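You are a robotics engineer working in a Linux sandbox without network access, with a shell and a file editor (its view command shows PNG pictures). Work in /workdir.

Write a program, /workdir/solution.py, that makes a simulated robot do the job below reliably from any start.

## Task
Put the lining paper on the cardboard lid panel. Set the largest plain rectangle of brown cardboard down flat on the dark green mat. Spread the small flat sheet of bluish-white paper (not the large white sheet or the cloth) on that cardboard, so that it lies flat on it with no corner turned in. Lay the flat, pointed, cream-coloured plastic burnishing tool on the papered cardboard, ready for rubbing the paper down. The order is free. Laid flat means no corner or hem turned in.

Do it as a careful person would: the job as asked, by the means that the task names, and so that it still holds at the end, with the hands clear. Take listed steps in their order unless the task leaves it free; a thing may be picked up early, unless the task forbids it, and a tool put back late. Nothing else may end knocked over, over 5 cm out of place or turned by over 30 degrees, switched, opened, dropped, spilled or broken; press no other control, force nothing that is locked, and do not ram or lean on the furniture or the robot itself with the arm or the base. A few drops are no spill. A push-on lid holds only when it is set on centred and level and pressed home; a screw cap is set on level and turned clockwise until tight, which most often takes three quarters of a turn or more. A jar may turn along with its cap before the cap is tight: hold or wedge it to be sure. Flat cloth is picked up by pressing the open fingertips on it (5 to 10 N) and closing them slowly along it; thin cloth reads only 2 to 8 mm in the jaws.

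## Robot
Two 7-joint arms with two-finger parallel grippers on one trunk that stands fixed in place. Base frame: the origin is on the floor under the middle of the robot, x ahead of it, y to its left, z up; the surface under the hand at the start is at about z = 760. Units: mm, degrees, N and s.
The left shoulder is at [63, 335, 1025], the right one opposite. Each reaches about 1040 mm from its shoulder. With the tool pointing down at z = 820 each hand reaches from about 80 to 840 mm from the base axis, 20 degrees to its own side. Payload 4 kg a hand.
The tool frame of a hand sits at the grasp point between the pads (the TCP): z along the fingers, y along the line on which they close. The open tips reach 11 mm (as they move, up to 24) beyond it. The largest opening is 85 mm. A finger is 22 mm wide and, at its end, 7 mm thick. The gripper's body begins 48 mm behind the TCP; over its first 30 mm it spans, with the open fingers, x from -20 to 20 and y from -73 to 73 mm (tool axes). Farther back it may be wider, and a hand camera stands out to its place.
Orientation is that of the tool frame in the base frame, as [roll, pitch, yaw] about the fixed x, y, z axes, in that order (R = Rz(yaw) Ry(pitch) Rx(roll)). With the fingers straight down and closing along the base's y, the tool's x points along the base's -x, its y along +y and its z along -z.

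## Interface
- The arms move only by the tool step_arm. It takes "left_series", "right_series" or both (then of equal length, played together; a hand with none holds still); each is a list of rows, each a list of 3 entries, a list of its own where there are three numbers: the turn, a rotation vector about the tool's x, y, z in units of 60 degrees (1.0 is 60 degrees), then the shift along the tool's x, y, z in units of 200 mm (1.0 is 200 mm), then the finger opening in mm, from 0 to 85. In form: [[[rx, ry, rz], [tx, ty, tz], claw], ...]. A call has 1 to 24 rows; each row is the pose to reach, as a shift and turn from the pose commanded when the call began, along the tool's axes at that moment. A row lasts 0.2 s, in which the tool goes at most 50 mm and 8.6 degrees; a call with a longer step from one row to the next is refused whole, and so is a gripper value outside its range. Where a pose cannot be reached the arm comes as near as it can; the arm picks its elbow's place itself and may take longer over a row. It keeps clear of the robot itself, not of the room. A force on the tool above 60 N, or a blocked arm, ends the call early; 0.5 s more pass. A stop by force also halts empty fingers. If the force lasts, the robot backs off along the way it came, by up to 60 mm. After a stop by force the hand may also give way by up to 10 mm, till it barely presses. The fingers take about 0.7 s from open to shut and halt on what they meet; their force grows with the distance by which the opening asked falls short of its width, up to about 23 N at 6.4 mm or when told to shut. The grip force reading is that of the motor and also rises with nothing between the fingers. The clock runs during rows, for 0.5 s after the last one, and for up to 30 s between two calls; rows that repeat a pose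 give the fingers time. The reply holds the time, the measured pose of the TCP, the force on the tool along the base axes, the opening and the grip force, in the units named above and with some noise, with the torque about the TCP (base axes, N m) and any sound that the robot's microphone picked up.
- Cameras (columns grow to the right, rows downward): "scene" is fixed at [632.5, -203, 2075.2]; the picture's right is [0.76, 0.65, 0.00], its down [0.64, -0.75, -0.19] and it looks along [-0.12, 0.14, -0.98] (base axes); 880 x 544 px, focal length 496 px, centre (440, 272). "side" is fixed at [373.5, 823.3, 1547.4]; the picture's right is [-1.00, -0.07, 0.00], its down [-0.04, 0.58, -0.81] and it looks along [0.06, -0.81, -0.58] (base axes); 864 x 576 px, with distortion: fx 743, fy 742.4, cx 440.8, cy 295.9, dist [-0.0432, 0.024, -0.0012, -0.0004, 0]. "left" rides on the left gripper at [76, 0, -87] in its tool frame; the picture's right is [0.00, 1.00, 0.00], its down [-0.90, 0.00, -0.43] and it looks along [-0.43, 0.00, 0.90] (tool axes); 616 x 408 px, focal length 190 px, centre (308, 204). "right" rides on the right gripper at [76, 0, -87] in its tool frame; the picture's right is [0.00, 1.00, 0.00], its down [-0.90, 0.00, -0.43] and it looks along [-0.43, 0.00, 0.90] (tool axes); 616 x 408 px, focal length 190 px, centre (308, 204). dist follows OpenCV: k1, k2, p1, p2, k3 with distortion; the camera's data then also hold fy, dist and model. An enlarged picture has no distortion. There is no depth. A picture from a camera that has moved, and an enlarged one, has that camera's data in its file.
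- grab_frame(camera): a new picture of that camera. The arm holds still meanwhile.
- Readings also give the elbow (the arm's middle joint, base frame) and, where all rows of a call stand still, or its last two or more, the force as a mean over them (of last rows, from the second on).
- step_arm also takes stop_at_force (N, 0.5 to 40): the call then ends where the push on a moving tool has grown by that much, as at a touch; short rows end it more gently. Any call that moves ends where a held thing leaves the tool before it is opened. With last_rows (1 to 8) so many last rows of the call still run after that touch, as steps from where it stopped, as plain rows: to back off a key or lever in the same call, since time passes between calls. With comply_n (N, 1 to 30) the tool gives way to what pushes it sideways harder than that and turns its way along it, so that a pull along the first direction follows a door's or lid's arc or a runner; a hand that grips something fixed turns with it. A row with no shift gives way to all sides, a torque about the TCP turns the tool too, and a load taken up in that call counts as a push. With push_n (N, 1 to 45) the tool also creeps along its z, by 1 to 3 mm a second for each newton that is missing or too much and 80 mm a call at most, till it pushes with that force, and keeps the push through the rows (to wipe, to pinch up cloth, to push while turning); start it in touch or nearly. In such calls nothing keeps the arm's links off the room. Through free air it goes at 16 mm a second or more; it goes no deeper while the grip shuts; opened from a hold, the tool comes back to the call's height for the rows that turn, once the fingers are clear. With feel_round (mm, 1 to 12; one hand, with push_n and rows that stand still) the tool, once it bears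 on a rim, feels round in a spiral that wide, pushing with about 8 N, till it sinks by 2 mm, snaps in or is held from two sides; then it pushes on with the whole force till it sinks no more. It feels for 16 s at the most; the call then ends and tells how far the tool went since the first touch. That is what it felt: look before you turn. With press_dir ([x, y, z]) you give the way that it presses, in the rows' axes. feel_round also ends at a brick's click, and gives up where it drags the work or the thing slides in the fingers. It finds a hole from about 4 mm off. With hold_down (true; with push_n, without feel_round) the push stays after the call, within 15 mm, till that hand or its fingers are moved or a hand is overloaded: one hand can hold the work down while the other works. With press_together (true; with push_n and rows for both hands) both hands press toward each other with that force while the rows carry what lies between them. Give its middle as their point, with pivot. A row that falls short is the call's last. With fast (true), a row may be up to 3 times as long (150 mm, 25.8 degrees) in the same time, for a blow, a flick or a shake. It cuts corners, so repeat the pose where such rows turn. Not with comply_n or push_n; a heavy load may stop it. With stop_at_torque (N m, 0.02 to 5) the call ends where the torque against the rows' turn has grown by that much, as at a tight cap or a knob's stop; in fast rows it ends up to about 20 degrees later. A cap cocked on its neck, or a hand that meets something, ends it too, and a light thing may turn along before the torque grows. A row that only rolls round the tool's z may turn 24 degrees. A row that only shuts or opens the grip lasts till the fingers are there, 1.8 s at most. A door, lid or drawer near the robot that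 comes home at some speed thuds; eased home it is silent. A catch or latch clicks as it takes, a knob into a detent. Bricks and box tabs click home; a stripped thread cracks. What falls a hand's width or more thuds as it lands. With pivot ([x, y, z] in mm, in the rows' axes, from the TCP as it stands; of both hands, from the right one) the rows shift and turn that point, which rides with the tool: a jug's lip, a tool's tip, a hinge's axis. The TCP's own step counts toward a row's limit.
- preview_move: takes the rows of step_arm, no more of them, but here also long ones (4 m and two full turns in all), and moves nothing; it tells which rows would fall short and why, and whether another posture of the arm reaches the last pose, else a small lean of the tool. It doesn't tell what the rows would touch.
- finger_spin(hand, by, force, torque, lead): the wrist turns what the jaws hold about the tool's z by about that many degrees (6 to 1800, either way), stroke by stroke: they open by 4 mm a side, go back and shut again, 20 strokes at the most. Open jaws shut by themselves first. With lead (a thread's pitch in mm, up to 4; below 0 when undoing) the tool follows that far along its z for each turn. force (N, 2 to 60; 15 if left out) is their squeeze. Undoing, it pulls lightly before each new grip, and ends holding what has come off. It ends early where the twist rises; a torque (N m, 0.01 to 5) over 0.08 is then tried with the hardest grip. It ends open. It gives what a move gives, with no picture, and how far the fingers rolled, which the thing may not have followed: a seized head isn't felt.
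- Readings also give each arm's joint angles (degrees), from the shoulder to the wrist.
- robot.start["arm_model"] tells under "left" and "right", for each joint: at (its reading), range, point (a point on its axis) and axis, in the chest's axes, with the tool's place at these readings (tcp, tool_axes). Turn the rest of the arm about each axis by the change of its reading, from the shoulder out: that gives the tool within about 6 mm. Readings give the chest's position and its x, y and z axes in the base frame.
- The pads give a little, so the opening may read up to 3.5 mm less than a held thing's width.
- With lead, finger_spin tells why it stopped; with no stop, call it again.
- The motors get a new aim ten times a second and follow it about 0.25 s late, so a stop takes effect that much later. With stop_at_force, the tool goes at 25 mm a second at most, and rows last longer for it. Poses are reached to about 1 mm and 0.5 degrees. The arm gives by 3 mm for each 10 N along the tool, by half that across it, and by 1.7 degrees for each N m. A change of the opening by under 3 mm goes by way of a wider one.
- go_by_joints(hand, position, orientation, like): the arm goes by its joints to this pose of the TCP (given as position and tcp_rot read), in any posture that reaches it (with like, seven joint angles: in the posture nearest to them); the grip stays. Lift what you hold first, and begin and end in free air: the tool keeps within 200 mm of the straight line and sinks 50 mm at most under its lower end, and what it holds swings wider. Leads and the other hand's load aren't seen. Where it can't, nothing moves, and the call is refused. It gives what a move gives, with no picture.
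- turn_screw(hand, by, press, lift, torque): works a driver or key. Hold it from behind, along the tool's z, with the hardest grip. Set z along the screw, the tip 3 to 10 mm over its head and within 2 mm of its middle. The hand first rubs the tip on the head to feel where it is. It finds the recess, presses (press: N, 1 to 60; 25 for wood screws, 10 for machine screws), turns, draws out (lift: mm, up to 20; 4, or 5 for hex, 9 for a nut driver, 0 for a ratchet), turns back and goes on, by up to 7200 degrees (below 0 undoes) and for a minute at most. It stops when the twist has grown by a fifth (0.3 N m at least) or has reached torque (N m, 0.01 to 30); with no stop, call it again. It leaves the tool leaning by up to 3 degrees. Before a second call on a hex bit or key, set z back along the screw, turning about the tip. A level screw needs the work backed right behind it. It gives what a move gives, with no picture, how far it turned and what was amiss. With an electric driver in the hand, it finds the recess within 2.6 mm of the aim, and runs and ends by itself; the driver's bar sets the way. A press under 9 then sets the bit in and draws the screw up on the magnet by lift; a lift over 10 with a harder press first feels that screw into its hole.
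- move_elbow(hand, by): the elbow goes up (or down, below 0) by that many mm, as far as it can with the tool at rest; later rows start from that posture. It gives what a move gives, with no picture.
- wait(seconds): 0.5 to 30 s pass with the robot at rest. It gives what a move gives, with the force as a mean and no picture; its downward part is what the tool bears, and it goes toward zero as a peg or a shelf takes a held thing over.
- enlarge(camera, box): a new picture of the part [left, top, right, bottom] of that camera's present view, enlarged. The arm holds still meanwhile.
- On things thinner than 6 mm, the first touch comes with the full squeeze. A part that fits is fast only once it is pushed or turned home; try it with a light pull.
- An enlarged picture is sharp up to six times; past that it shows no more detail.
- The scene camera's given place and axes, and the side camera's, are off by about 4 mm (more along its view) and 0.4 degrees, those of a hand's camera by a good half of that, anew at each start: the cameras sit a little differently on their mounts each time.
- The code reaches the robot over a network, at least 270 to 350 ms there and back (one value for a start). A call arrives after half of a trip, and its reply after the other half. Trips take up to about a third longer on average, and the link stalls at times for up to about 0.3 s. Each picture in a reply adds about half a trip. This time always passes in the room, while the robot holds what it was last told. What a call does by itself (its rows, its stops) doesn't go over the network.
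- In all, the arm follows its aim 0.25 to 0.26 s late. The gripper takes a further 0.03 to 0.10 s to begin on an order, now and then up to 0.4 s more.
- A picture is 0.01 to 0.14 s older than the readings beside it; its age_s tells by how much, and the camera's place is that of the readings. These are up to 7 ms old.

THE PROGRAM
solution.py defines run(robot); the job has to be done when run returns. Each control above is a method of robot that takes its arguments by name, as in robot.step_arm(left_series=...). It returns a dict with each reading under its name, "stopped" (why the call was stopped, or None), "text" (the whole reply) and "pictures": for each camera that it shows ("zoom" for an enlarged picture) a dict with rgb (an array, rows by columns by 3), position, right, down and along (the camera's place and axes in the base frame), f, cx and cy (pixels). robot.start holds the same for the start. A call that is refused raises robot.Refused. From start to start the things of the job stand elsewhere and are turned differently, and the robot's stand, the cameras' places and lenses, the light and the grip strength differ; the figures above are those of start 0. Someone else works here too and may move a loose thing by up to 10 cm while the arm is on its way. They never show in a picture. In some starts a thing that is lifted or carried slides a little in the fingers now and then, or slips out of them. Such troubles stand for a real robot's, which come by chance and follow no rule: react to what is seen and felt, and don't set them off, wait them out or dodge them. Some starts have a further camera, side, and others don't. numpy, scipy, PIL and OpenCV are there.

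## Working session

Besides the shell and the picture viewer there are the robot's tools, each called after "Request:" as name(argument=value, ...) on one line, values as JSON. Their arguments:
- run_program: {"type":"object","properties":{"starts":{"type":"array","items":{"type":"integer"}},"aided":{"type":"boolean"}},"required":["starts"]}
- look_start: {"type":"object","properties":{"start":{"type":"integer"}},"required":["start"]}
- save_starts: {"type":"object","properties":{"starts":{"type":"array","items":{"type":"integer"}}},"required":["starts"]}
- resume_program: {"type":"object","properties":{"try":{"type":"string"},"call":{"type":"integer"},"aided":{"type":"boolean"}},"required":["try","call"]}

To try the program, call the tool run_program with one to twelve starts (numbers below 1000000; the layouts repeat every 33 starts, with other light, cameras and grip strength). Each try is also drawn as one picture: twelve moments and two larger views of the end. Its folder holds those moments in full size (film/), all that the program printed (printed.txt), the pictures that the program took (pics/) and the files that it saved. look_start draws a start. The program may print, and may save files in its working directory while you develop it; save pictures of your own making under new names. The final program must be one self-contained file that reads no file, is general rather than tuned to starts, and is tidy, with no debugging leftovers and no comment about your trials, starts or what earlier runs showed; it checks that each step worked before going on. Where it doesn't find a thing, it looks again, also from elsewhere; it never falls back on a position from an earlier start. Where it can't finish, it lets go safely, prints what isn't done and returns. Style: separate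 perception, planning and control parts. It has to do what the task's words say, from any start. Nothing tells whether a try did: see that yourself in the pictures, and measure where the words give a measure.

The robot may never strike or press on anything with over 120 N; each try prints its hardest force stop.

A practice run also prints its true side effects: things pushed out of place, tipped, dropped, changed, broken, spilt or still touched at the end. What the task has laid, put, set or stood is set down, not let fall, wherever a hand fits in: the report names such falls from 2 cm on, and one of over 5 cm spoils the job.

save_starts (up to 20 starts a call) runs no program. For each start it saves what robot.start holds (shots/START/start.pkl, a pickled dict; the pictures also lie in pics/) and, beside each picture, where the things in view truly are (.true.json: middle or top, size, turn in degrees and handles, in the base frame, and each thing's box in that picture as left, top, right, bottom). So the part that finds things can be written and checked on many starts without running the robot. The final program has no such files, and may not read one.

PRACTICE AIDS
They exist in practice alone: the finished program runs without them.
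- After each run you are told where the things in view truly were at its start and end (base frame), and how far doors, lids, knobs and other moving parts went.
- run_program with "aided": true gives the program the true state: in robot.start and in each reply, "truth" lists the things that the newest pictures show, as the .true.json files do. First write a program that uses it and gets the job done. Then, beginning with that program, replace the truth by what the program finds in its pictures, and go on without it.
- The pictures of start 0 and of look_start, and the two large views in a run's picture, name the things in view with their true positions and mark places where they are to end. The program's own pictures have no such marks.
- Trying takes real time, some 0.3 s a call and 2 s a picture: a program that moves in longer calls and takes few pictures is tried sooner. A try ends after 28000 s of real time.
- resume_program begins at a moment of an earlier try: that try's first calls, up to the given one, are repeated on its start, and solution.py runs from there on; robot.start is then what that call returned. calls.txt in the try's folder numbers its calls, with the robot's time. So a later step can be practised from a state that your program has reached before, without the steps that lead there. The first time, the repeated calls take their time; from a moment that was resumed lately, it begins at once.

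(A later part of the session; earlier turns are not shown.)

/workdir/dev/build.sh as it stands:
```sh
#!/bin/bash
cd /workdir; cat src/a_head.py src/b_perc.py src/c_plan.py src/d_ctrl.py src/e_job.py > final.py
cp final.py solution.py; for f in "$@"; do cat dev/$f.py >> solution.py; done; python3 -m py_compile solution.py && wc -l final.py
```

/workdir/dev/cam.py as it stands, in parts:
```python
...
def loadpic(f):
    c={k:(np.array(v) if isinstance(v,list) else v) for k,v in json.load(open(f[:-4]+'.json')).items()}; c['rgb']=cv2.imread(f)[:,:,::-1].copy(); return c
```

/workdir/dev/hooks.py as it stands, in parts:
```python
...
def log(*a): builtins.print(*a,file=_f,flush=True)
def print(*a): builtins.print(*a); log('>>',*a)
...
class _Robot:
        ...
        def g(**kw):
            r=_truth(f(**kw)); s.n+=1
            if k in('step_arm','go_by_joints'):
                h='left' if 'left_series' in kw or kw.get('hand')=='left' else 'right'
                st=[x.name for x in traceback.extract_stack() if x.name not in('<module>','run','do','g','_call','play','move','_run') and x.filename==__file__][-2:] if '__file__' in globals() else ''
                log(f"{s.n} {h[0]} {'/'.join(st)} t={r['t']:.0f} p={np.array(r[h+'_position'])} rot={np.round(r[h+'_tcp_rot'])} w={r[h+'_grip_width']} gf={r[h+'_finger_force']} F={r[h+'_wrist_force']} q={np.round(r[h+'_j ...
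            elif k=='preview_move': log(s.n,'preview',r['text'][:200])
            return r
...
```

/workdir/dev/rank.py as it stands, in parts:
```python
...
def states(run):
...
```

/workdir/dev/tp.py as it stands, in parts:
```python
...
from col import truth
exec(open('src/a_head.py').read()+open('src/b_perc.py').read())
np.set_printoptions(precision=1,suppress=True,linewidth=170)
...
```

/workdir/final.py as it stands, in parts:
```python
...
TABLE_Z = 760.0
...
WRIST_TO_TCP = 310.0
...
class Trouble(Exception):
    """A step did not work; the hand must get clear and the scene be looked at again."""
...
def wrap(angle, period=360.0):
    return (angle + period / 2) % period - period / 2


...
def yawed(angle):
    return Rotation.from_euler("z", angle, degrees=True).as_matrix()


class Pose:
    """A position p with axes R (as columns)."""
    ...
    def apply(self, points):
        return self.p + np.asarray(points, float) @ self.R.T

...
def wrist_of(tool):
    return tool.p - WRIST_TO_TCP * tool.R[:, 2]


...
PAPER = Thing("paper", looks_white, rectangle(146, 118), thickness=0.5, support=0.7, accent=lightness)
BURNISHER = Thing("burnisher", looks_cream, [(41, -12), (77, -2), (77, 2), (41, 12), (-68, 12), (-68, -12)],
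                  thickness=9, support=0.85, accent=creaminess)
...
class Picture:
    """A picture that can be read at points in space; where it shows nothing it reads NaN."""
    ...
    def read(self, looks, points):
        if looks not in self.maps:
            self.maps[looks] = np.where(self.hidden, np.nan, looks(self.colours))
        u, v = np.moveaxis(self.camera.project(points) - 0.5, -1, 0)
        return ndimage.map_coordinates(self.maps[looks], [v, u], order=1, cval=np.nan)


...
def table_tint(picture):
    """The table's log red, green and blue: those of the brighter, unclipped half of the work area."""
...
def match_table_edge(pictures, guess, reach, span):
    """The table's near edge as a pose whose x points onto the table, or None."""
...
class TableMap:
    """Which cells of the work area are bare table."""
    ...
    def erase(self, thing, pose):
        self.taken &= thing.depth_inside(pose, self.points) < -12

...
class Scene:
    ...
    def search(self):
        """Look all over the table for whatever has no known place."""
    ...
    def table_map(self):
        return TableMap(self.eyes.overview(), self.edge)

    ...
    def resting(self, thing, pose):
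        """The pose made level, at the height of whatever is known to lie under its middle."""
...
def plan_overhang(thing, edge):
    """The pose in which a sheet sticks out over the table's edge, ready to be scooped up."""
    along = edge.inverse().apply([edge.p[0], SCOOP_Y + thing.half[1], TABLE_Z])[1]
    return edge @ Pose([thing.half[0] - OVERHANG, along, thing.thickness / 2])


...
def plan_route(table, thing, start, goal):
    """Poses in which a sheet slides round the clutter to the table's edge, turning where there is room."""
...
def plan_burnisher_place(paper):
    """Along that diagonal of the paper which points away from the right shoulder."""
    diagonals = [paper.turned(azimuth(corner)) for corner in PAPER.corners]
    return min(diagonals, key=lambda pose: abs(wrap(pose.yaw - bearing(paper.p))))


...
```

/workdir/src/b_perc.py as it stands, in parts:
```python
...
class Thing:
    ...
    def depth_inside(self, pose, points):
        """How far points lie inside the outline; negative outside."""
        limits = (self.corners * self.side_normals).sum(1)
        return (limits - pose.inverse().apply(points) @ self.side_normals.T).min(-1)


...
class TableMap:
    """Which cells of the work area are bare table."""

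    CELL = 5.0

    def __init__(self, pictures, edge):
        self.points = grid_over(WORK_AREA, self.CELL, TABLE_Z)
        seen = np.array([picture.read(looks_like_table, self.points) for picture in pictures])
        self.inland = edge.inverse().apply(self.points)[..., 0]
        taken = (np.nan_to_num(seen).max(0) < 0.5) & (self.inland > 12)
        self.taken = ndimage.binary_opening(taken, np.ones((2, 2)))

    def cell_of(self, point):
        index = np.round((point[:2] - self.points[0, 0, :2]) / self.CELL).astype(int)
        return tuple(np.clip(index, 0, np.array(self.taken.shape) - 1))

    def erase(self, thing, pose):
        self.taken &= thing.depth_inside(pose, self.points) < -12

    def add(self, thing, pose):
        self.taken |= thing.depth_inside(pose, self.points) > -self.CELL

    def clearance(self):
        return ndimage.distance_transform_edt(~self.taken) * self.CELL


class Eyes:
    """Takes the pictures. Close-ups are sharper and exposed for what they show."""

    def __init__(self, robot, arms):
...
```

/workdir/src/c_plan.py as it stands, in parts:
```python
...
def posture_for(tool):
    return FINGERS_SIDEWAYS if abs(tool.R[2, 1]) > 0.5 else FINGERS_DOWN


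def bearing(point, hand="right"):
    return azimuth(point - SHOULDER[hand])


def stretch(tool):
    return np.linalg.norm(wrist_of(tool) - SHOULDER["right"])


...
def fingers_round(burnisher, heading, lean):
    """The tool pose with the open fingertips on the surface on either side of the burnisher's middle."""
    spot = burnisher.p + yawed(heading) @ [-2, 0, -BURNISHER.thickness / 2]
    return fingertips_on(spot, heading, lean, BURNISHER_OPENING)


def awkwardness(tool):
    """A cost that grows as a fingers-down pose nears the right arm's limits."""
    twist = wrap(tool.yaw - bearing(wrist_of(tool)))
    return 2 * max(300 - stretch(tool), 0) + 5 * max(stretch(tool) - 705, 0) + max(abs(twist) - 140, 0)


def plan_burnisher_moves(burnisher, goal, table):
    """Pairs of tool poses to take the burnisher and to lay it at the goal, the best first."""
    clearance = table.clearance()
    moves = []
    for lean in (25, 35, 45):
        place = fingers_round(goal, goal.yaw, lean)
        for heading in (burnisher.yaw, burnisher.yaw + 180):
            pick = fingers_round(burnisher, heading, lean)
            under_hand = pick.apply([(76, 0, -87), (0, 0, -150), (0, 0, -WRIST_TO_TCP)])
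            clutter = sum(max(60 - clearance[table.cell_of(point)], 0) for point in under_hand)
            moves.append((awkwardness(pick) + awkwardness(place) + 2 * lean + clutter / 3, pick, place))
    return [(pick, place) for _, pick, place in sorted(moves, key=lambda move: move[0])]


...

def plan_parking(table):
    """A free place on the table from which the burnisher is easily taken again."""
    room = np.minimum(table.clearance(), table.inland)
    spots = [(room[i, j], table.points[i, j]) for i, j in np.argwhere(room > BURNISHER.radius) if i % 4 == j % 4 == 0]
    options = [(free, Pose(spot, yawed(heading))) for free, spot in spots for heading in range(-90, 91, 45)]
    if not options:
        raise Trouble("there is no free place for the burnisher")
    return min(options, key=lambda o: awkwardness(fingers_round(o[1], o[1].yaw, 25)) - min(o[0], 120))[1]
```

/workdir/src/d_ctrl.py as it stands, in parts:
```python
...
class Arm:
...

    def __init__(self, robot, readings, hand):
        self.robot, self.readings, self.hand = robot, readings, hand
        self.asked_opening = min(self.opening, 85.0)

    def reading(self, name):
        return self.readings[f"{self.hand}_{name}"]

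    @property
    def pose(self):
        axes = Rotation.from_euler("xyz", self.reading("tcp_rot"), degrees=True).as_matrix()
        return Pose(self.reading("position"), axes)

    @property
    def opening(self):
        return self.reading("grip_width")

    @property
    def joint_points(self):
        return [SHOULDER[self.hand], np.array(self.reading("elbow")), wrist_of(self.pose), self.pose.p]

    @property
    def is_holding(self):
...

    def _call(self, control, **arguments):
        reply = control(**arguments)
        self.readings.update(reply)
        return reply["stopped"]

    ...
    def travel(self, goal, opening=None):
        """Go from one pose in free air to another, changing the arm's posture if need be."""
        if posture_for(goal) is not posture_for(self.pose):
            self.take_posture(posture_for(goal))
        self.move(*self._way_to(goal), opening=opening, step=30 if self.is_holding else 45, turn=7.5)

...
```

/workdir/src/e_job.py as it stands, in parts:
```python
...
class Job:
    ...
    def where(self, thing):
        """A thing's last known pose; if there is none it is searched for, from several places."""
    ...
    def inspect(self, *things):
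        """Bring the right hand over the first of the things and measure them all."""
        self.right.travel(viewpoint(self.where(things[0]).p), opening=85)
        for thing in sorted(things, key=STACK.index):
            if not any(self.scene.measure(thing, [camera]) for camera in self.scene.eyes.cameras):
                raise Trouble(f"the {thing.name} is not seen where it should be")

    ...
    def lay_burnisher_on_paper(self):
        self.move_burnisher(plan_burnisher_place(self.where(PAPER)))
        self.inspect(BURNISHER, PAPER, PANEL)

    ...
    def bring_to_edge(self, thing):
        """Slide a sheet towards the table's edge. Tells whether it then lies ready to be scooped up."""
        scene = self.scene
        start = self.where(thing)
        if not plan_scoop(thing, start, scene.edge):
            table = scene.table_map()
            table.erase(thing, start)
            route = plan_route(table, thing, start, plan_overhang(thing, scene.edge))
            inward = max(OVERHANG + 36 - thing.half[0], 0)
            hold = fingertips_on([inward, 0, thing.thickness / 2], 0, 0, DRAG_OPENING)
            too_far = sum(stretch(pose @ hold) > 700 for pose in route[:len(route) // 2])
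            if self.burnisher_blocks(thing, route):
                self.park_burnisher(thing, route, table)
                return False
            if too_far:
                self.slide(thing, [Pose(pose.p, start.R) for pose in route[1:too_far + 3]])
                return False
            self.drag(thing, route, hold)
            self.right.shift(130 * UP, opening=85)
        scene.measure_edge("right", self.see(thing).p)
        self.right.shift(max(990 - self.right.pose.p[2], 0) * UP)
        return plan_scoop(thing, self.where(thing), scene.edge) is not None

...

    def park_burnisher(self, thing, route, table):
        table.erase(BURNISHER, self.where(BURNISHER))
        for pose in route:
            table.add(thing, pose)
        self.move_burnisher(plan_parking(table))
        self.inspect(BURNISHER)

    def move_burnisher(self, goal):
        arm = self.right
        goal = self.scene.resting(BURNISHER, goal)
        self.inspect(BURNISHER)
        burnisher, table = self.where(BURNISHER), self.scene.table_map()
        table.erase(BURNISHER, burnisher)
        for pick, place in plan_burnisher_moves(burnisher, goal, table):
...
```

View /tmp/m.png

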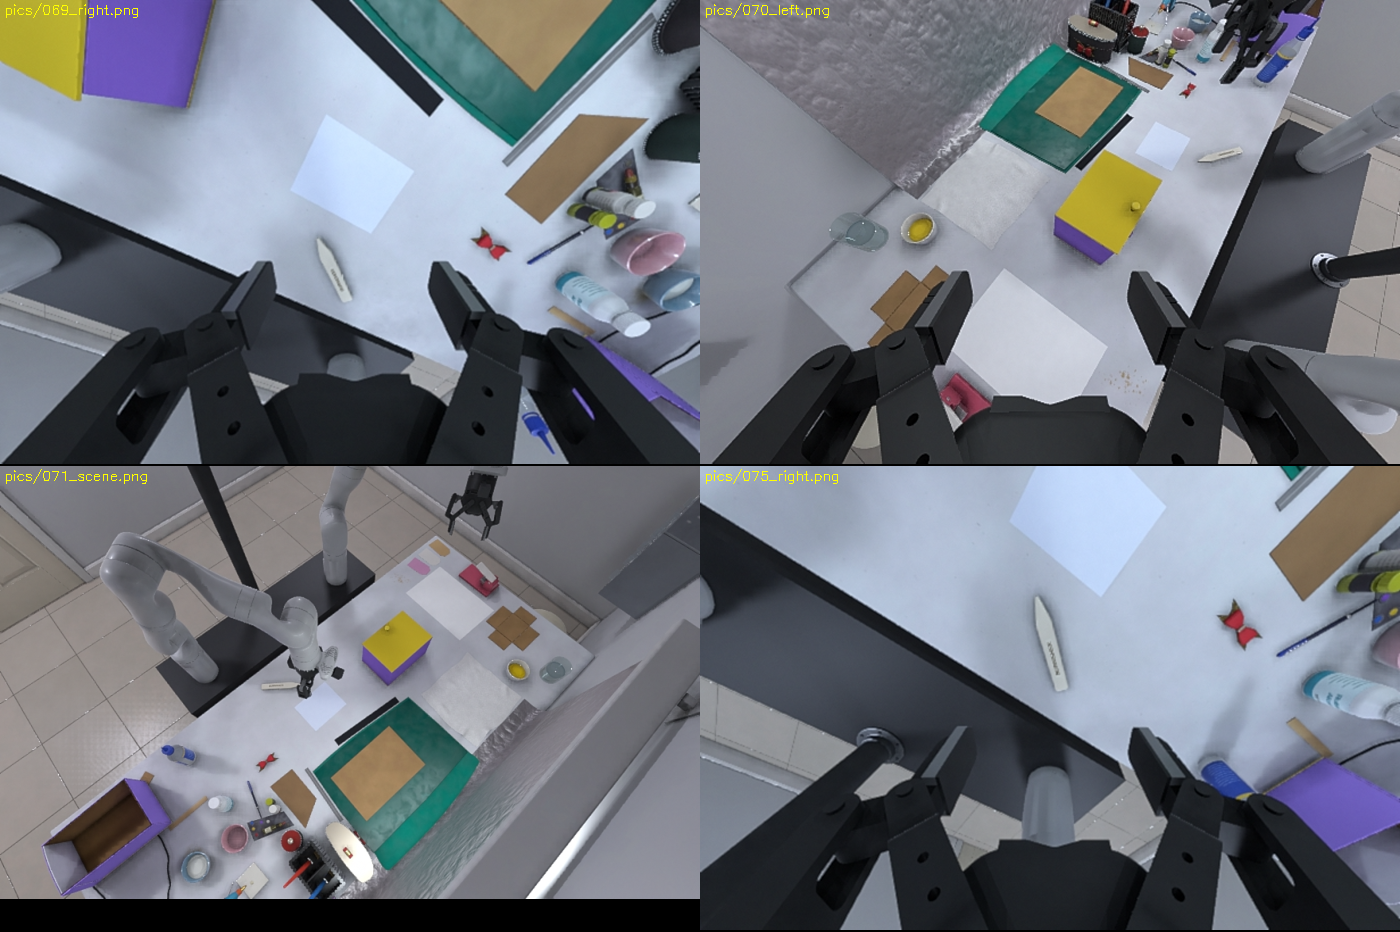

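```bash
cd /workdir; cat > dev/park.py <<'E'
import sys; sys.path[:0]=['/workdir','/workdir/dev']
from rank import *
def setup(run):
    A0,C,S,grip=states(run); tints={n:table_tint(Picture(n,loadpic(f'{run}/pics/000_{n}.png'),(0,0,0),A0)) for n in('left','right','scene')}
    calls={int(l.split()[0]):l.split()[3] for l in open(run+'/calls.txt')}
    ns=[n for n in range(1,grip) if calls[n]=='grab_frame' and pic(run,n).endswith('right.png')]
    out=[]
    for n in ns:
        k=max(k for k in S if k<n); out.append((n,k))
    n,k=[o for o in out if o[1]<out[-1][1]][-1] if len(out)>1 and out[-2][1]<out[-1][1] else out[-1]
    n=[o for o in out if o[1]==k][0][0]
    P=[Picture(c,loadpic(pic(run,n+i)),tints[c],S[k]) for i,c in enumerate(('right','left','scene'))]
    last=lambda th:[c['pose'] for c in C if c['th'] is th and c['pose'] and c['n']<grip][-1]
    m=re.search(r'EDGE.*-> \[ *(\S+)',open(run+'/log.txt').read())
    edge=Pose([float(m[1]),0,760]) if m else match_table_edge(P,Pose([300,0,TABLE_Z]),170,400)
    return P,edge,last(PAPER),last(BURNISHER)
def px(p): return (int((640-p[1])/2.5),int((1080-p[0])/2.5))
def img(mask): return cv2.resize(np.ascontiguousarray(mask[::-1,::-1]),None,fx=2,fy=2,interpolation=cv2.INTER_NEAREST)
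if __name__=='__main__':
    rows=[]
    for run in sys.argv[1:]:
        P,edge,paper,b=setup('/workdir/runs/'+run)
        t=TableMap(P,edge); seen=np.array([p.read(looks_like_table,t.points) for p in P])
        a=img(np.uint8(255*~t.taken)); a=np.dstack([a]*3)
        c=img(np.uint8(np.moveaxis(np.nan_to_num(seen,nan=0.6),0,-1)*255))
        t.erase(PAPER,paper); route=plan_route(t,PAPER,paper,plan_overhang(PAPER,edge))
        rows.append(np.hstack([a,c])); print(run,edge.p,paper.p,b.p)
    cv2.imwrite('/tmp/m.png',np.vstack(rows))
E
python3 dev/park.py 021_start128 015_start62 017_start26 014_start40
```

```text
021_start128 [200.    1.7 760. ] [463.3 -99.9 760.2] [ 300.3 -161.9  764.5]
015_start62 [201.   0. 760.] [ 459.4 -100.5  760.2] [ 303.3 -159.7  764.5]
017_start26 [203.   0. 760.] [462.9 -99.1 760.2] [ 409.2 -176.9  764.5]
014_start40 [204.   0. 760.] [463.2 -50.4 760.2] [ 406.5 -195.7  764.5]
```

View /tmp/m.png

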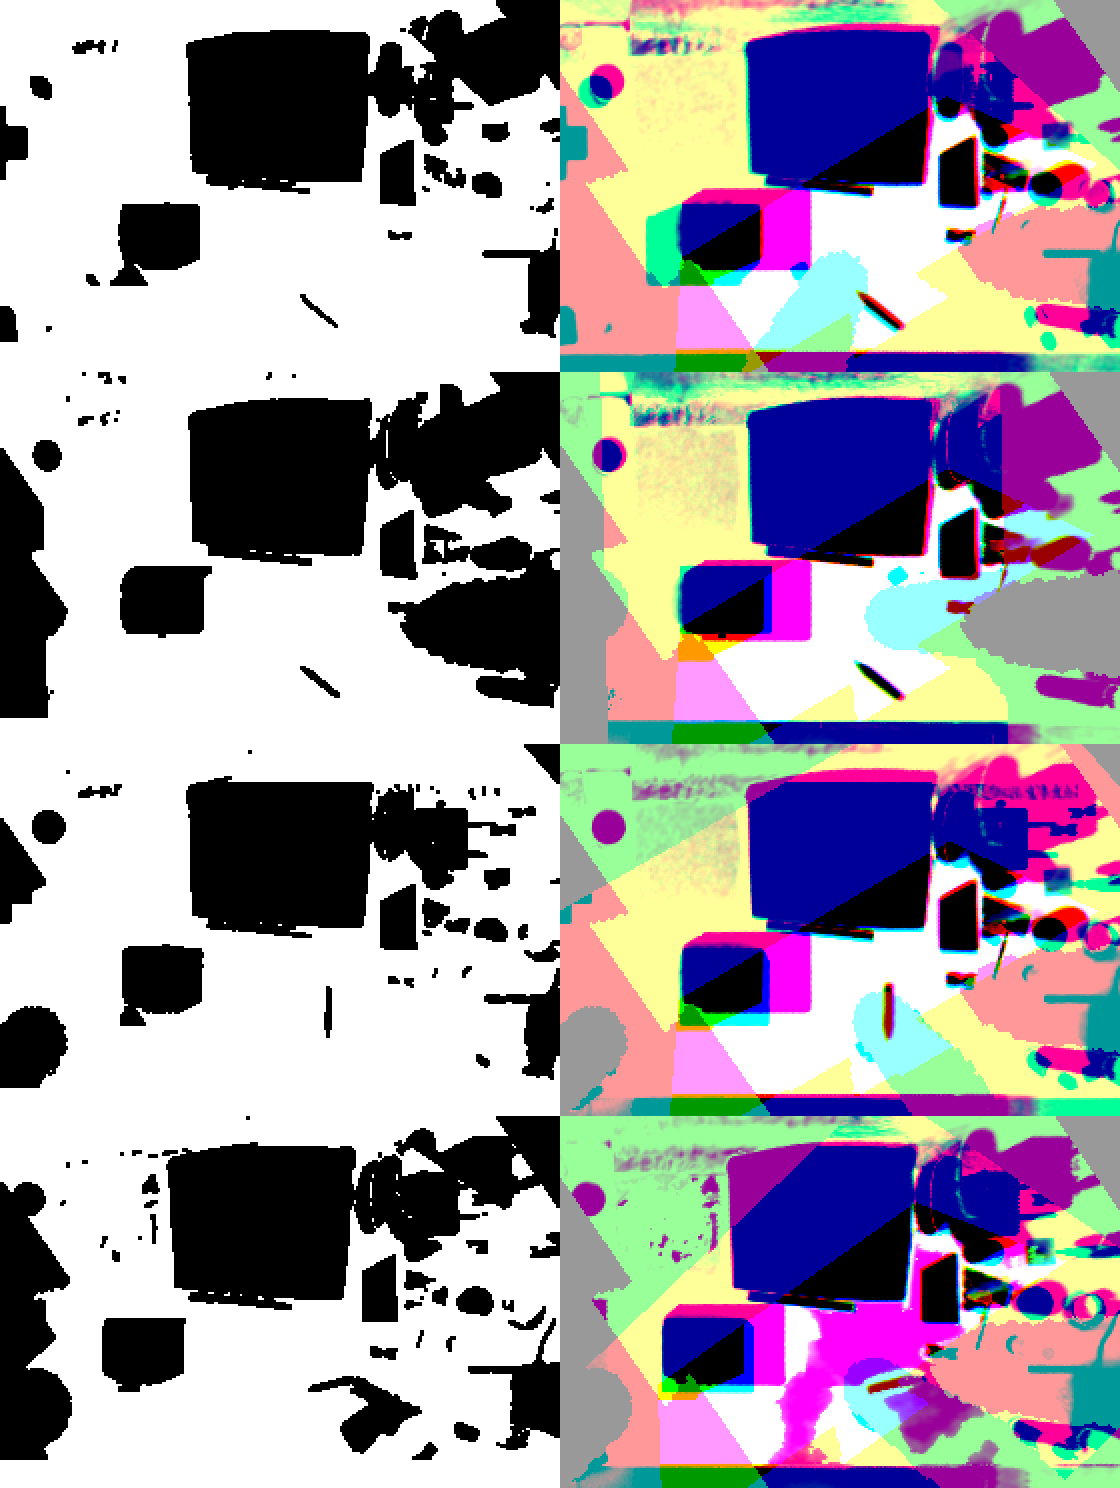

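```bash
cd /workdir; python3 - <<'E'
import glob,re,numpy as np
num=lambda s:np.array([float(x) for x in s.replace(',',' ').split()])
out=[]
for f in sorted(glob.glob('runs/01[3-9]*/log.txt')):
    Q=[];S=[]
    for l in open(f):
        m=re.match(r'(\d+) r (\S+) .*rot=\[(.*?)\].*q=\[(.*?)\]',l)
        if m:
            r=num(m[3]); (Q if abs(abs(r[0])-180)<30 else S).append(num(m[4]))
    if Q:
        Q=np.array(Q); S=np.array(S)
        out.append((np.abs(Q[:,2]).max(),f[5:-8],Q[:,0].min(),Q[:,0].max(),Q[:,1].min(),np.abs(S[:,2]).max() if len(S) else 0))
for o in sorted(out)[::-1][:14]: print(o)
print(len(out), max(o[-1] for o in out))
E
```

```text
(np.float64(175.0), '015_start57', np.float64(-167.0), np.float64(77.0), np.float64(-66.0), np.float64(52.0))
(np.float64(59.0), '013_start26', np.float64(-66.0), np.float64(66.0), np.float64(0.0), np.float64(57.0))
(np.float64(57.0), '014_start44', np.float64(4.0), np.float64(76.0), np.float64(9.0), np.float64(42.0))
(np.float64(54.0), '019_start80', np.float64(0.0), np.float64(76.0), np.float64(-0.0), np.float64(46.0))
(np.float64(54.0), '016_start16', np.float64(-50.0), np.float64(72.0), np.float64(15.0), np.float64(45.0))
(np.float64(54.0), '014_start40', np.float64(-28.0), np.float64(82.0), np.float64(4.0), np.float64(43.0))
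(np.float64(54.0), '014_start38', np.float64(-0.0), np.float64(72.0), np.float64(-2.0), np.float64(50.0))
(np.float64(53.0), '014_start39', np.float64(4.0), np.float64(76.0), np.float64(3.0), np.float64(43.0))
(np.float64(52.0), '016_start17', np.float64(-22.0), np.float64(74.0), np.float64(-6.0), np.float64(46.0))
(np.float64(52.0), '015_start52', np.float64(0.0), np.float64(71.0), np.float64(-5.0), np.float64(46.0))
(np.float64(52.0), '014_start34', np.float64(2.0), np.float64(71.0), np.float64(-3.0), np.float64(45.0))
(np.float64(51.0), '016_start25', np.float64(-17.0), np.float64(71.0), np.float64(14.0), np.float64(42.0))
(np.float64(51.0), '016_start20', np.float64(-62.0), np.float64(67.0), np.float64(14.0), np.float64(50.0))
(np.float64(51.0), '016_start2', np.float64(-1.0), np.float64(77.0), np.float64(6.0), np.float64(58.0))
47 70.0
```

```bash
cd /workdir; grep " r " runs/015_start57/log.txt | awk '{print}' | sed 's/w=.*q=/q=/' | cut -c1-170 | tail -32 | head -24
```

```text
262 r get_clear t=428 p=[ 284.7 -235.2 1000.9] rot=[180. -25. 174.] q=[-146.  -14. -149.  106.  -11.   86.  175.] el=[ 138. -257. 1432.]
272 r inspect/travel t=442 p=[ 262.  -230.9 1005.4] rot=[-180.    0.   28.] q=[-127.    9. -152.  122.    4.   66.    0.] el=[   9. -368. 1443.]
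278 r move_burnisher/travel t=450 p=[ 363.8 -242.7  991.9] rot=[-180.  -25.  174.] q=[-160.  -23. -162.   94.  -10.   89.  175.] el=[ 211. -260. 1412.]
280 r lay_burnisher_on_paper/move_burnisher t=453 p=[ 266.6 -233.2  839.7] rot=[-180.  -25.  174.] q=[-164.  -28. -172.  123.  -12.   54.  175.] el=[ 247. -258. 1395.]
282 r get_clear t=456 p=[ 285.2 -235.5  999.9] rot=[180. -25. 174.] q=[-147.  -14. -151.  106.  -11.   86.  175.] el=[ 140. -258. 1433.]
292 r inspect/travel t=470 p=[ 263.  -230.6 1004.3] rot=[180.  -0.  27.] q=[-128.    9. -153.  122.    5.   66.    0.] el=[   9. -369. 1441.]
298 r move_burnisher/travel t=478 p=[ 363.3 -243.1  992.5] rot=[-180.  -25.  174.] q=[-161.  -23. -163.   94.  -10.   89.  175.] el=[ 213. -260. 1411.]
300 r lay_burnisher_on_paper/move_burnisher t=481 p=[ 267.8 -233.3  838.6] rot=[180. -25. 174.] q=[-165.  -28. -172.  124.  -12.   54.  175.] el=[ 250. -258. 1396.]
302 r get_clear t=484 p=[ 284.5 -233.9 1000.3] rot=[180. -25. 174.] q=[-147.  -14. -151.  107.  -11.   86.  174.] el=[ 138. -257. 1432.]
313 r inspect/travel t=498 p=[ 263.  -229.8 1004.2] rot=[-180.    0.   28.] q=[-127.    8. -152.  122.    4.   66.    1.] el=[  13. -367. 1440.]
319 r move_burnisher/travel t=506 p=[ 364.7 -244.   993.2] rot=[180. -25. 174.] q=[-162.  -23. -163.   94.  -10.   89.  175.] el=[ 210. -262. 1409.]
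321 r lay_burnisher_on_paper/move_burnisher t=509 p=[ 266.  -233.   835.8] rot=[180. -25. 174.] q=[-164.  -29. -172.  124.  -12.   53.  176.] el=[ 251. -256. 1393.]
323 r get_clear t=512 p=[ 282.6 -234.  1002.8] rot=[180. -25. 174.] q=[-147.  -14. -151.  107.  -10.   86.  174.] el=[ 136. -262. 1436.]
334 r inspect/travel t=527 p=[ 262.2 -229.1 1005. ] rot=[180.  -0.  28.] q=[-126.    9. -152.  122.    5.   66.   -0.] el=[   5. -368. 1440.]
340 r move_burnisher/travel t=534 p=[ 366.4 -244.3  991.6] rot=[180. -25. 174.] q=[-162.  -23. -163.   94.  -10.   89.  176.] el=[ 214. -260. 1410.]
342 r lay_burnisher_on_paper/move_burnisher t=537 p=[ 266.2 -233.3  839.1] rot=[-180.  -25.  174.] q=[-164.  -28. -171.  123.  -12.   54.  176.] el=[ 250. -256. 1394.]
344 r get_clear t=540 p=[ 282.7 -236.3 1000.2] rot=[-180.  -25.  174.] q=[-147.  -14. -150.  107.  -10.   86.  174.] el=[ 137. -259. 1432.]
354 r inspect/travel t=554 p=[ 263.6 -228.9 1004.2] rot=[-180.   -0.   28.] q=[-124.    9. -150.  122.    5.   66.   -0.] el=[  13. -368. 1442.]
360 r move_burnisher/travel t=562 p=[ 364.8 -244.   993.6] rot=[-180.  -25.  174.] q=[-161.  -23. -163.   94.   -9.   89.  175.] el=[ 211. -262. 1409.]
362 r lay_burnisher_on_paper/move_burnisher t=565 p=[ 267.4 -229.9  838.5] rot=[-180.  -25.  174.] q=[-164.  -28. -172.  123.  -12.   54.  175.] el=[ 246. -257. 1399.]
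364 r lay_burnisher_on_paper/move_burnisher t=568 p=[ 267.5 -234.7  791.2] rot=[-179.  -25.  174.] q=[-167.  -35. -175.  125.  -12.   45.  175.] el=[ 292. -257. 1364.]
365 r move_burnisher/touch_down t=570 p=[ 268.1 -234.9  783.8] rot=[-179.  -25.  174.] q=[-167.  -36. -175.  125.  -12.   43.  176.] el=[ 300. -255. 1363.] STOP stopped i
366 r move_burnisher/shift t=571 p=[ 268.1 -234.9  787.1] rot=[-179.  -25.  174.] q=[-166.  -36. -175.  125.  -12.   44.  175.] el=[ 297. -256. 1366.]
367 r move_burnisher/grip t=573 p=[ 268.9 -234.2  787.1] rot=[-179.  -25.  174.] q=[-166.  -36. -175.  125.  -12.   44.  175.] el=[ 300. -254. 1366.]
```

```bash
cd /workdir; python3 - <<'E'
import re
def sub(f,a,b):
    s=open(f).read(); assert s.count(a)==1,(f,a,s.count(a)); open(f,'w').write(s.replace(a,b))
sub('src/b_perc.py','''    """Which cells of the work area are bare table."""

    CELL = 5.0
''','''    """Which cells of the work area are bare table.

    A cell is taken if no picture shows table there, and in doubt if any shows something else.
    Something tall and slim hides different cells from each camera, so it only raises doubt.
    """

    CELL = 5.0
''')
sub('src/b_perc.py','''        taken = (np.nan_to_num(seen).max(0) < 0.5) & (self.inland > 12)
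        self.taken = ndimage.binary_opening(taken, np.ones((2, 2)))
''','''        self.taken = ndimage.binary_opening((seen > 0.5).sum(0) == 0, np.ones((2, 2))) & (self.inland > 12)
        self.in_doubt = ndimage.binary_opening((seen < 0.5).any(0), np.ones((4, 4))) & (self.inland > 25)
''')
sub('src/b_perc.py','''        self.taken &= thing.depth_inside(pose, self.points) < -12
''','''        depth = thing.depth_inside(pose, self.points)
        self.taken &= depth < -12
        self.in_doubt &= depth < -25
''')
sub('src/b_perc.py','''        return ndimage.distance_transform_edt(~self.taken) * self.CELL
''','''        return ndimage.distance_transform_edt(~self.taken) * self.CELL

    def room_for_hand(self):
        """The clearance, made less wherever a cell in doubt is nearer than a taken one."""
        return (self.clearance() + ndimage.distance_transform_edt(~(self.taken | self.in_doubt)) * self.CELL) / 2
''')
E
sed -n '/^class TableMap/,/^class Eyes/p' src/b_perc.py
```

```text
class TableMap:
    """Which cells of the work area are bare table.

    A cell is taken if no picture shows table there, and in doubt if any shows something else.
    Something tall and slim hides different cells from each camera, so it only raises doubt.
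    """

    CELL = 5.0

    def __init__(self, pictures, edge):
        self.points = grid_over(WORK_AREA, self.CELL, TABLE_Z)
        seen = np.array([picture.read(looks_like_table, self.points) for picture in pictures])
        self.inland = edge.inverse().apply(self.points)[..., 0]
        self.taken = ndimage.binary_opening((seen > 0.5).sum(0) == 0, np.ones((2, 2))) & (self.inland > 12)
        self.in_doubt = ndimage.binary_opening((seen < 0.5).any(0), np.ones((4, 4))) & (self.inland > 25)

    def cell_of(self, point):
        index = np.round((point[:2] - self.points[0, 0, :2]) / self.CELL).astype(int)
        return tuple(np.clip(index, 0, np.array(self.taken.shape) - 1))

    def erase(self, thing, pose):
        depth = thing.depth_inside(pose, self.points)
        self.taken &= depth < -12
        self.in_doubt &= depth < -25

    def add(self, thing, pose):
        self.taken |= thing.depth_inside(pose, self.points) > -self.CELL

    def clearance(self):
        return ndimage.distance_transform_edt(~self.taken) * self.CELL

    def room_for_hand(self):
        """The clearance, made less wherever a cell in doubt is nearer than a taken one."""
        return (self.clearance() + ndimage.distance_transform_edt(~(self.taken | self.in_doubt)) * self.CELL) / 2


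class Eyes:
```

```bash
cd /workdir; python3 - <<'E'
def sub(f,a,b):
    s=open(f).read(); assert s.count(a)==1,(f,a,s.count(a)); open(f,'w').write(s.replace(a,b))
sub('src/b_perc.py','''    def add(self, thing, pose):
        self.taken |= thing.depth_inside(pose, self.points) > -self.CELL

    def clearance(self):
        return ndimage.distance_transform_edt(~self.taken) * self.CELL

    def room_for_hand(self):
        """The clearance, made less wherever a cell in doubt is nearer than a taken one."""
        return (self.clearance() + ndimage.distance_transform_edt(~(self.taken | self.in_doubt)) * self.CELL) / 2
''','''    def clearance(self):
        return ndimage.distance_transform_edt(~self.taken) * self.CELL

    def crowding(self, room):
        """By how much each cell has less than this room round it; cells in doubt count half."""
        to_doubt = ndimage.distance_transform_edt(~(self.taken | self.in_doubt)) * self.CELL
        return (np.maximum(room - self.clearance(), 0) + np.maximum(room - to_doubt, 0)) / 2
''')
sub('src/c_plan.py','''def plan_burnisher_moves(burnisher, goal, table):
    """Pairs of tool poses to take the burnisher and to lay it at the goal, the best first."""
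    clearance = table.clearance()
''','''def clutter_under(tool, table, crowding):
    """The mean crowding of the table below the hand's camera, its body and the wrist."""
    parts = tool.apply([(76, 0, -87), (0, 0, -150), (0, 0, -WRIST_TO_TCP)])
    return np.mean([crowding[table.cell_of(point)] for point in parts])


def plan_burnisher_moves(burnisher, goal, table):
    """Pairs of tool poses to take the burnisher and to lay it at the goal, the best first."""
    crowding = table.crowding(60)
''')
sub('src/c_plan.py','''            under_hand = pick.apply([(76, 0, -87), (0, 0, -150), (0, 0, -WRIST_TO_TCP)])
            clutter = sum(max(60 - clearance[table.cell_of(point)], 0) for point in under_hand)
            moves.append((awkwardness(pick) + awkwardness(place) + 2 * lean + clutter / 3, pick, place))
''','''            cost = awkwardness(pick) + awkwardness(place) + 2 * lean + clutter_under(pick, table, crowding)
            moves.append((cost, pick, place))
''')
s=open('src/c_plan.py').read(); i=s.index('def plan_parking')
s=s[:i]+'''def plan_parking(table, burnisher, thing, route):
    """A free place nearby, off a thing's route, where the hand has room to lay the burnisher down."""
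    off_route = -np.max([thing.depth_inside(pose, table.points) for pose in route], axis=0)
    free = np.min([table.clearance(), table.inland - 20, off_route - 20], axis=0) > BURNISHER.radius
    crowding = table.crowding(130)

    def cost(place):
        tool = fingers_round(place, place.yaw, 25)
        carry = np.linalg.norm(place.p - burnisher.p) / 5 + abs(wrap(place.yaw - bearing(place.p))) / 10
        return awkwardness(tool) + crowding[table.cell_of(place.p)] + clutter_under(tool, table, crowding) + carry

    places = [Pose(spot, yawed(heading)) for spot in table.points[::4, ::4][free[::4, ::4]]
              for heading in range(-90, 91, 45)]
    if not places:
        raise Trouble("there is no free place for the burnisher")
    return min(places, key=cost)
'''
open('src/c_plan.py','w').write(s)
sub('src/e_job.py','''        table.erase(BURNISHER, self.where(BURNISHER))
        for pose in route:
            table.add(thing, pose)
        self.move_burnisher(plan_parking(table))
''','''        burnisher = self.where(BURNISHER)
        table.erase(BURNISHER, burnisher)
        self.move_burnisher(plan_parking(table, burnisher, thing, route))
''')
sub('src/d_ctrl.py','''    def _call(self, control, **arguments):
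''','''    @property
    def is_wound_up(self):
        """Whether the right upper arm has rolled so far that its shoulder may run out of travel."""
        return self.hand == "right" and abs(self.reading("joint angles")[2]) > 75

    def _call(self, control, **arguments):
''')
sub('src/d_ctrl.py','''        if posture_for(goal) is not posture_for(self.pose):
''','''        if posture_for(goal) is not posture_for(self.pose) or self.is_wound_up:
''')
E
dev/build.sh hooks
cat > dev/park2.py <<'E'
import sys,time; sys.path[:0]=['/workdir','/workdir/dev']
from park import *
rows=[]
for run in sys.argv[1:]:
    P,edge,paper,b=setup('/workdir/runs/'+run)
    t=TableMap(P,edge); t.erase(PAPER,paper); route=plan_route(t,PAPER,paper,plan_overhang(PAPER,edge)); t.erase(BURNISHER,b)
    t0=time.time(); g=plan_parking(t,b,PAPER,route); g.p[2]=764.5; dt=time.time()-t0
    a=np.dstack([img(np.uint8(np.where(t.taken,0,np.where(t.in_doubt,150,255))))]*3)
    for p in route[::2]: cv2.polylines(a,[np.int32([px(q) for q in p.apply(PAPER.corners)])],True,(255,120,0),1)
    for p,c in((b,(0,160,0)),(g,(0,0,255))): cv2.polylines(a,[np.int32([px(q) for q in p.apply(BURNISHER.corners)])],True,c,2)
    pick,place=plan_burnisher_moves(b,g,t)[0]
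    for p,c in((pick,(0,160,0)),(place,(0,0,255))): cv2.line(a,px(p.p),px(wrist_of(p)),c,1); cv2.circle(a,px(wrist_of(p)),4,c,-1)
    print(run,g.p,round(g.yaw),'stretch',round(stretch(place)),'pick',round(pick.yaw),round(np.degrees(np.arcsin(pick.R[2,0]))),f'{dt:.1f}s'); rows.append(a)
while len(rows)%2: rows.append(rows[0]*0)
cv2.imwrite('/tmp/m.png',np.vstack([np.hstack(rows[i:i+2]) for i in range(0,len(rows),2)]))
E
python3 dev/park2.py 021_start128 015_start62 017_start26 014_start40 013_start26
```

```text
1273 final.py
021_start128 [ 310.  -280.   764.5] -90 stretch 312 pick -128 25 1.5s
015_start62 [ 310.  -280.   764.5] -90 stretch 312 pick -129 25 0.8s
017_start26 [ 350.  -280.   764.5] -90 stretch 345 pick 180 25 1.2s
014_start40 [ 410.  -460.   764.5] 45 stretch 337 pick -76 25 0.4s
013_start26 [ 350.  -280.   764.5] -90 stretch 345 pick 179 25 1.2s
```

View /tmp/m.png

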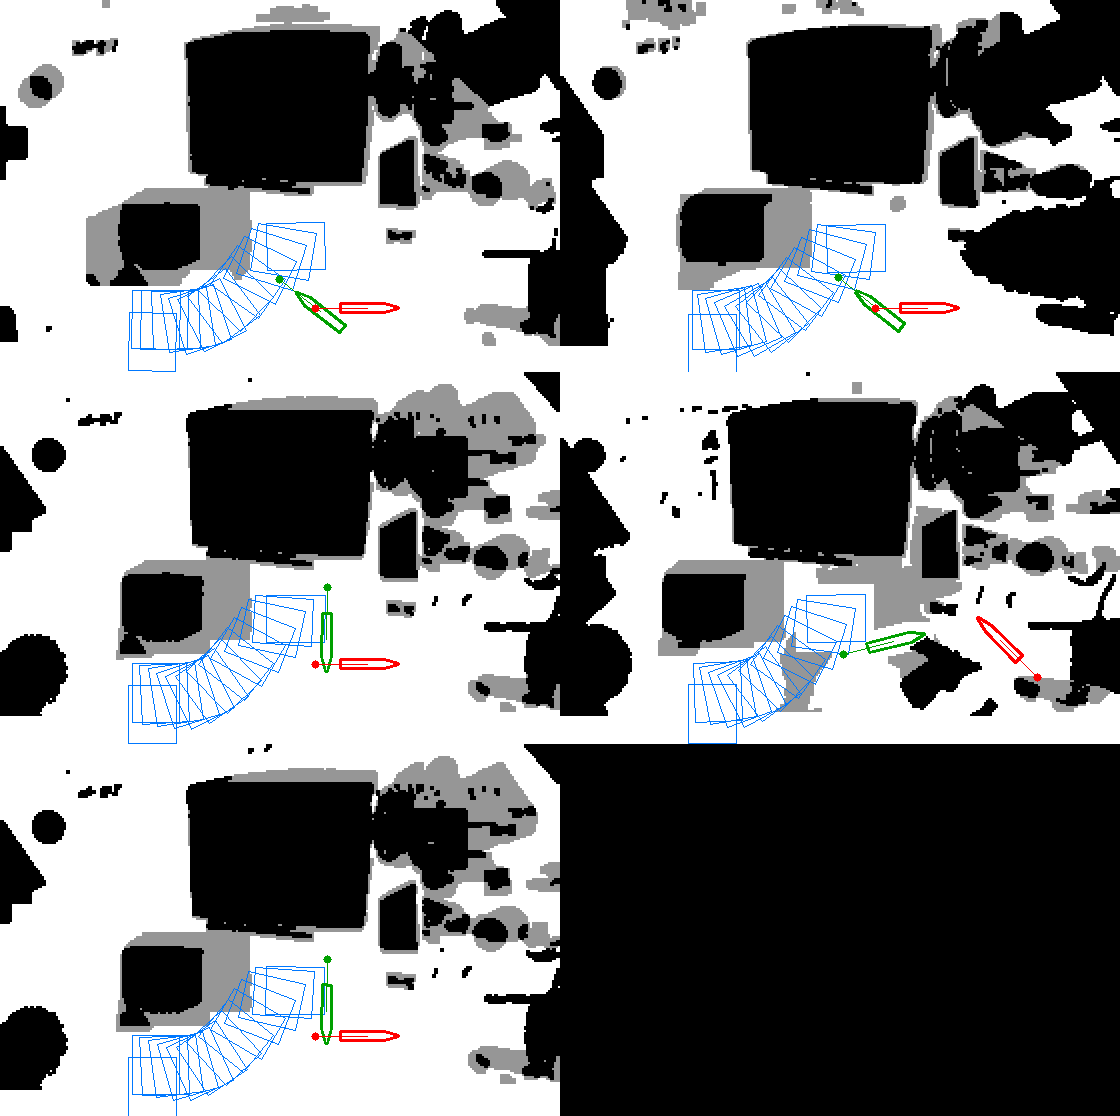

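```bash
cd /workdir; python3 - <<'E'
s=open('src/c_plan.py').read(); i=s.index('def plan_parking')
s=s[:i]+'''def plan_parking(table, burnisher, thing, route):
    """A free place nearby, off a thing's route, where the hand has room to lay the burnisher down."""
    off_route = -np.max([thing.depth_inside(pose, table.points) for pose in route], axis=0)
    free = np.min([table.clearance(), table.inland - 10, off_route - 10], axis=0) > 30
    crowding = table.crowding(130)

    def cost(place):
        tool = fingers_round(place, place.yaw, 25)
        return awkwardness(tool) + clutter_under(tool, table, crowding) + np.linalg.norm(place.p - burnisher.p) / 4

    spots = table.points[::4, ::4][free[::4, ::4]]
    places = [Pose(spot, yawed(heading)) for spot in spots for heading in range(-90, 91, 45)]
    places = [place for place in places if all(free[table.cell_of(end)] for end in place.apply(BURNISHER.corners))]
    if not places:
        raise Trouble("there is no free place for the burnisher")
    return min(places, key=cost)
'''
open('src/c_plan.py','w').write(s)
s=open('dev/park.py').read()
s=s.replace("def setup(run):","def setup(run,late=False):").replace("    n=[o for o in out if o[1]==k][0][0]\n","    if late: k=out[-1][1]\n    n=[o for o in out if o[1]==k][0][0]\n")
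open('dev/park.py','w').write(s)
s=open('dev/park2.py').read()
s=s.replace("route=plan_route(t,PAPER,paper,plan_overhang(PAPER,edge)); ","route=plan_route(t,PAPER,paper,plan_overhang(PAPER,edge))\n    t=TableMap(setup('/workdir/runs/'+run,True)[0],edge); ")
open('dev/park2.py','w').write(s)
E
dev/build.sh hooks; python3 dev/park2.py 021_start128 015_start62 017_start26 014_start40 013_start26
```

```text
1273 final.py
021_start128 [ 310.  -160.   764.5] -45 stretch 312 pick -128 25 2.5s
015_start62 [ 310.  -160.   764.5] -45 stretch 312 pick -129 25 1.6s
017_start26 [ 390.  -220.   764.5] -45 stretch 316 pick 180 25 1.7s
014_start40 [ 370.  -180.   764.5] -45 stretch 330 pick -76 25 1.5s
013_start26 [ 370.  -220.   764.5] -45 stretch 301 pick 179 25 2.1s
```

View /tmp/m.png

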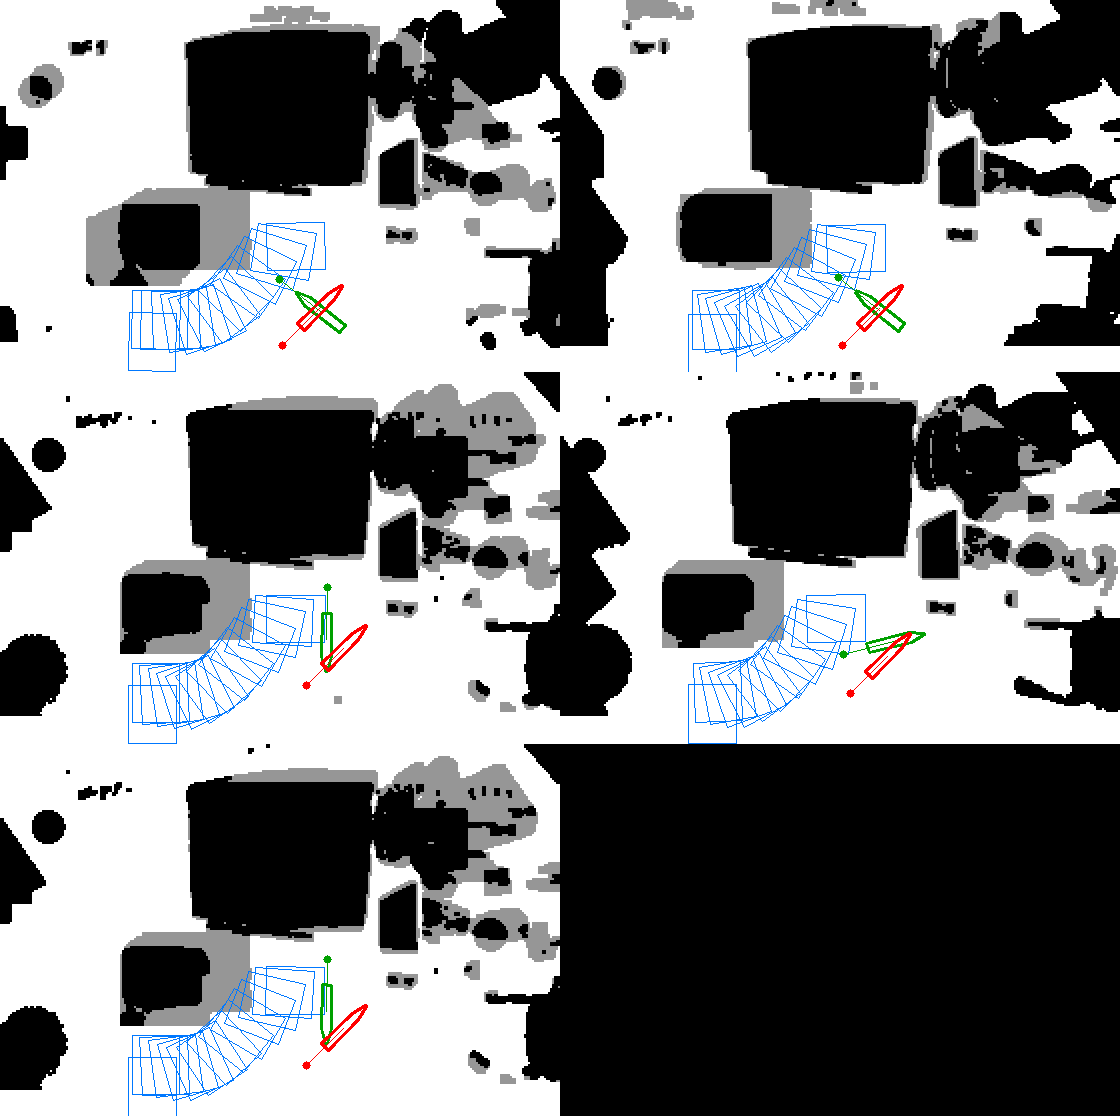

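```bash
cd /workdir; python3 - <<'E'
def sub(f,a,b):
    s=open(f).read(); assert s.count(a)==1,(f,a,s.count(a)); open(f,'w').write(s.replace(a,b))
f='src/e_job.py'
sub(f,'''        self.move_burnisher(plan_burnisher_place(self.where(PAPER)))
''','''        self.move_burnisher(plan_burnisher_place(self.where(PAPER)), self.map_round_burnisher())
''')
sub(f,"self.park_burnisher(thing, route, table)","self.park_burnisher(thing, route)")
sub(f,'''    def park_burnisher(self, thing, route, table):
        burnisher = self.where(BURNISHER)
        table.erase(BURNISHER, burnisher)
        self.move_burnisher(plan_parking(table, burnisher, thing, route))
        self.inspect(BURNISHER)

    def move_burnisher(self, goal):
        arm = self.right
        goal = self.scene.resting(BURNISHER, goal)
        self.inspect(BURNISHER)
        burnisher, table = self.where(BURNISHER), self.scene.table_map()
        table.erase(BURNISHER, burnisher)
''','''    def map_round_burnisher(self):
        """Measure the burnisher from above and give the map of the table without it."""
        self.inspect(BURNISHER)
        table = self.scene.table_map()
        table.erase(BURNISHER, self.where(BURNISHER))
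        return table

    def park_burnisher(self, thing, route):
        table = self.map_round_burnisher()
        self.move_burnisher(plan_parking(table, self.where(BURNISHER), thing, route), table)
        self.inspect(BURNISHER)

    def move_burnisher(self, goal, table):
        arm = self.right
        burnisher, goal = self.where(BURNISHER), self.scene.resting(BURNISHER, goal)
''')
E
dev/build.sh hooks; cat dev/summ.py | head -30
```

```text
1276 final.py
import pickle, json, glob, numpy as np, cv2
ims=[]
for s in range(33):
    d=pickle.load(open(f'shots/{s}/start.pkl','rb'))
    th={}
    for f in glob.glob(f'shots/{s}/pics/*.true.json'):
        for t in json.load(open(f))['things']:
            if t['name']=='lid panel' and 'top' in t: continue
            th[t['name']]=t
    g=lambda n:(th[n]['centre'],th[n].get('yaw')) if n in th else None
    print(s, 'side' in d['pictures'], g('lid panel'), g('lining paper'), g('burnisher'), d['pictures']['scene']['rgb'].shape[:2], d['pictures']['scene']['f'], d['pictures']['left']['f'], 'dist' in d['pictures']['scene'], 'dist' in d['pictures']['left'])
    ims.append(cv2.resize(d['pictures']['scene']['rgb'],(660,408),interpolation=cv2.INTER_AREA)[:,:,::-1].copy())
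    cv2.putText(ims[-1],str(s),(5,25),0,0.9,(0,255,255),2)
for k in range(1):
    cv2.imwrite(f'dev/m{k}.png',np.vstack([np.hstack(ims[k*9+1+3*r:k*9+4+3*r]) for r in range(3)]))
```

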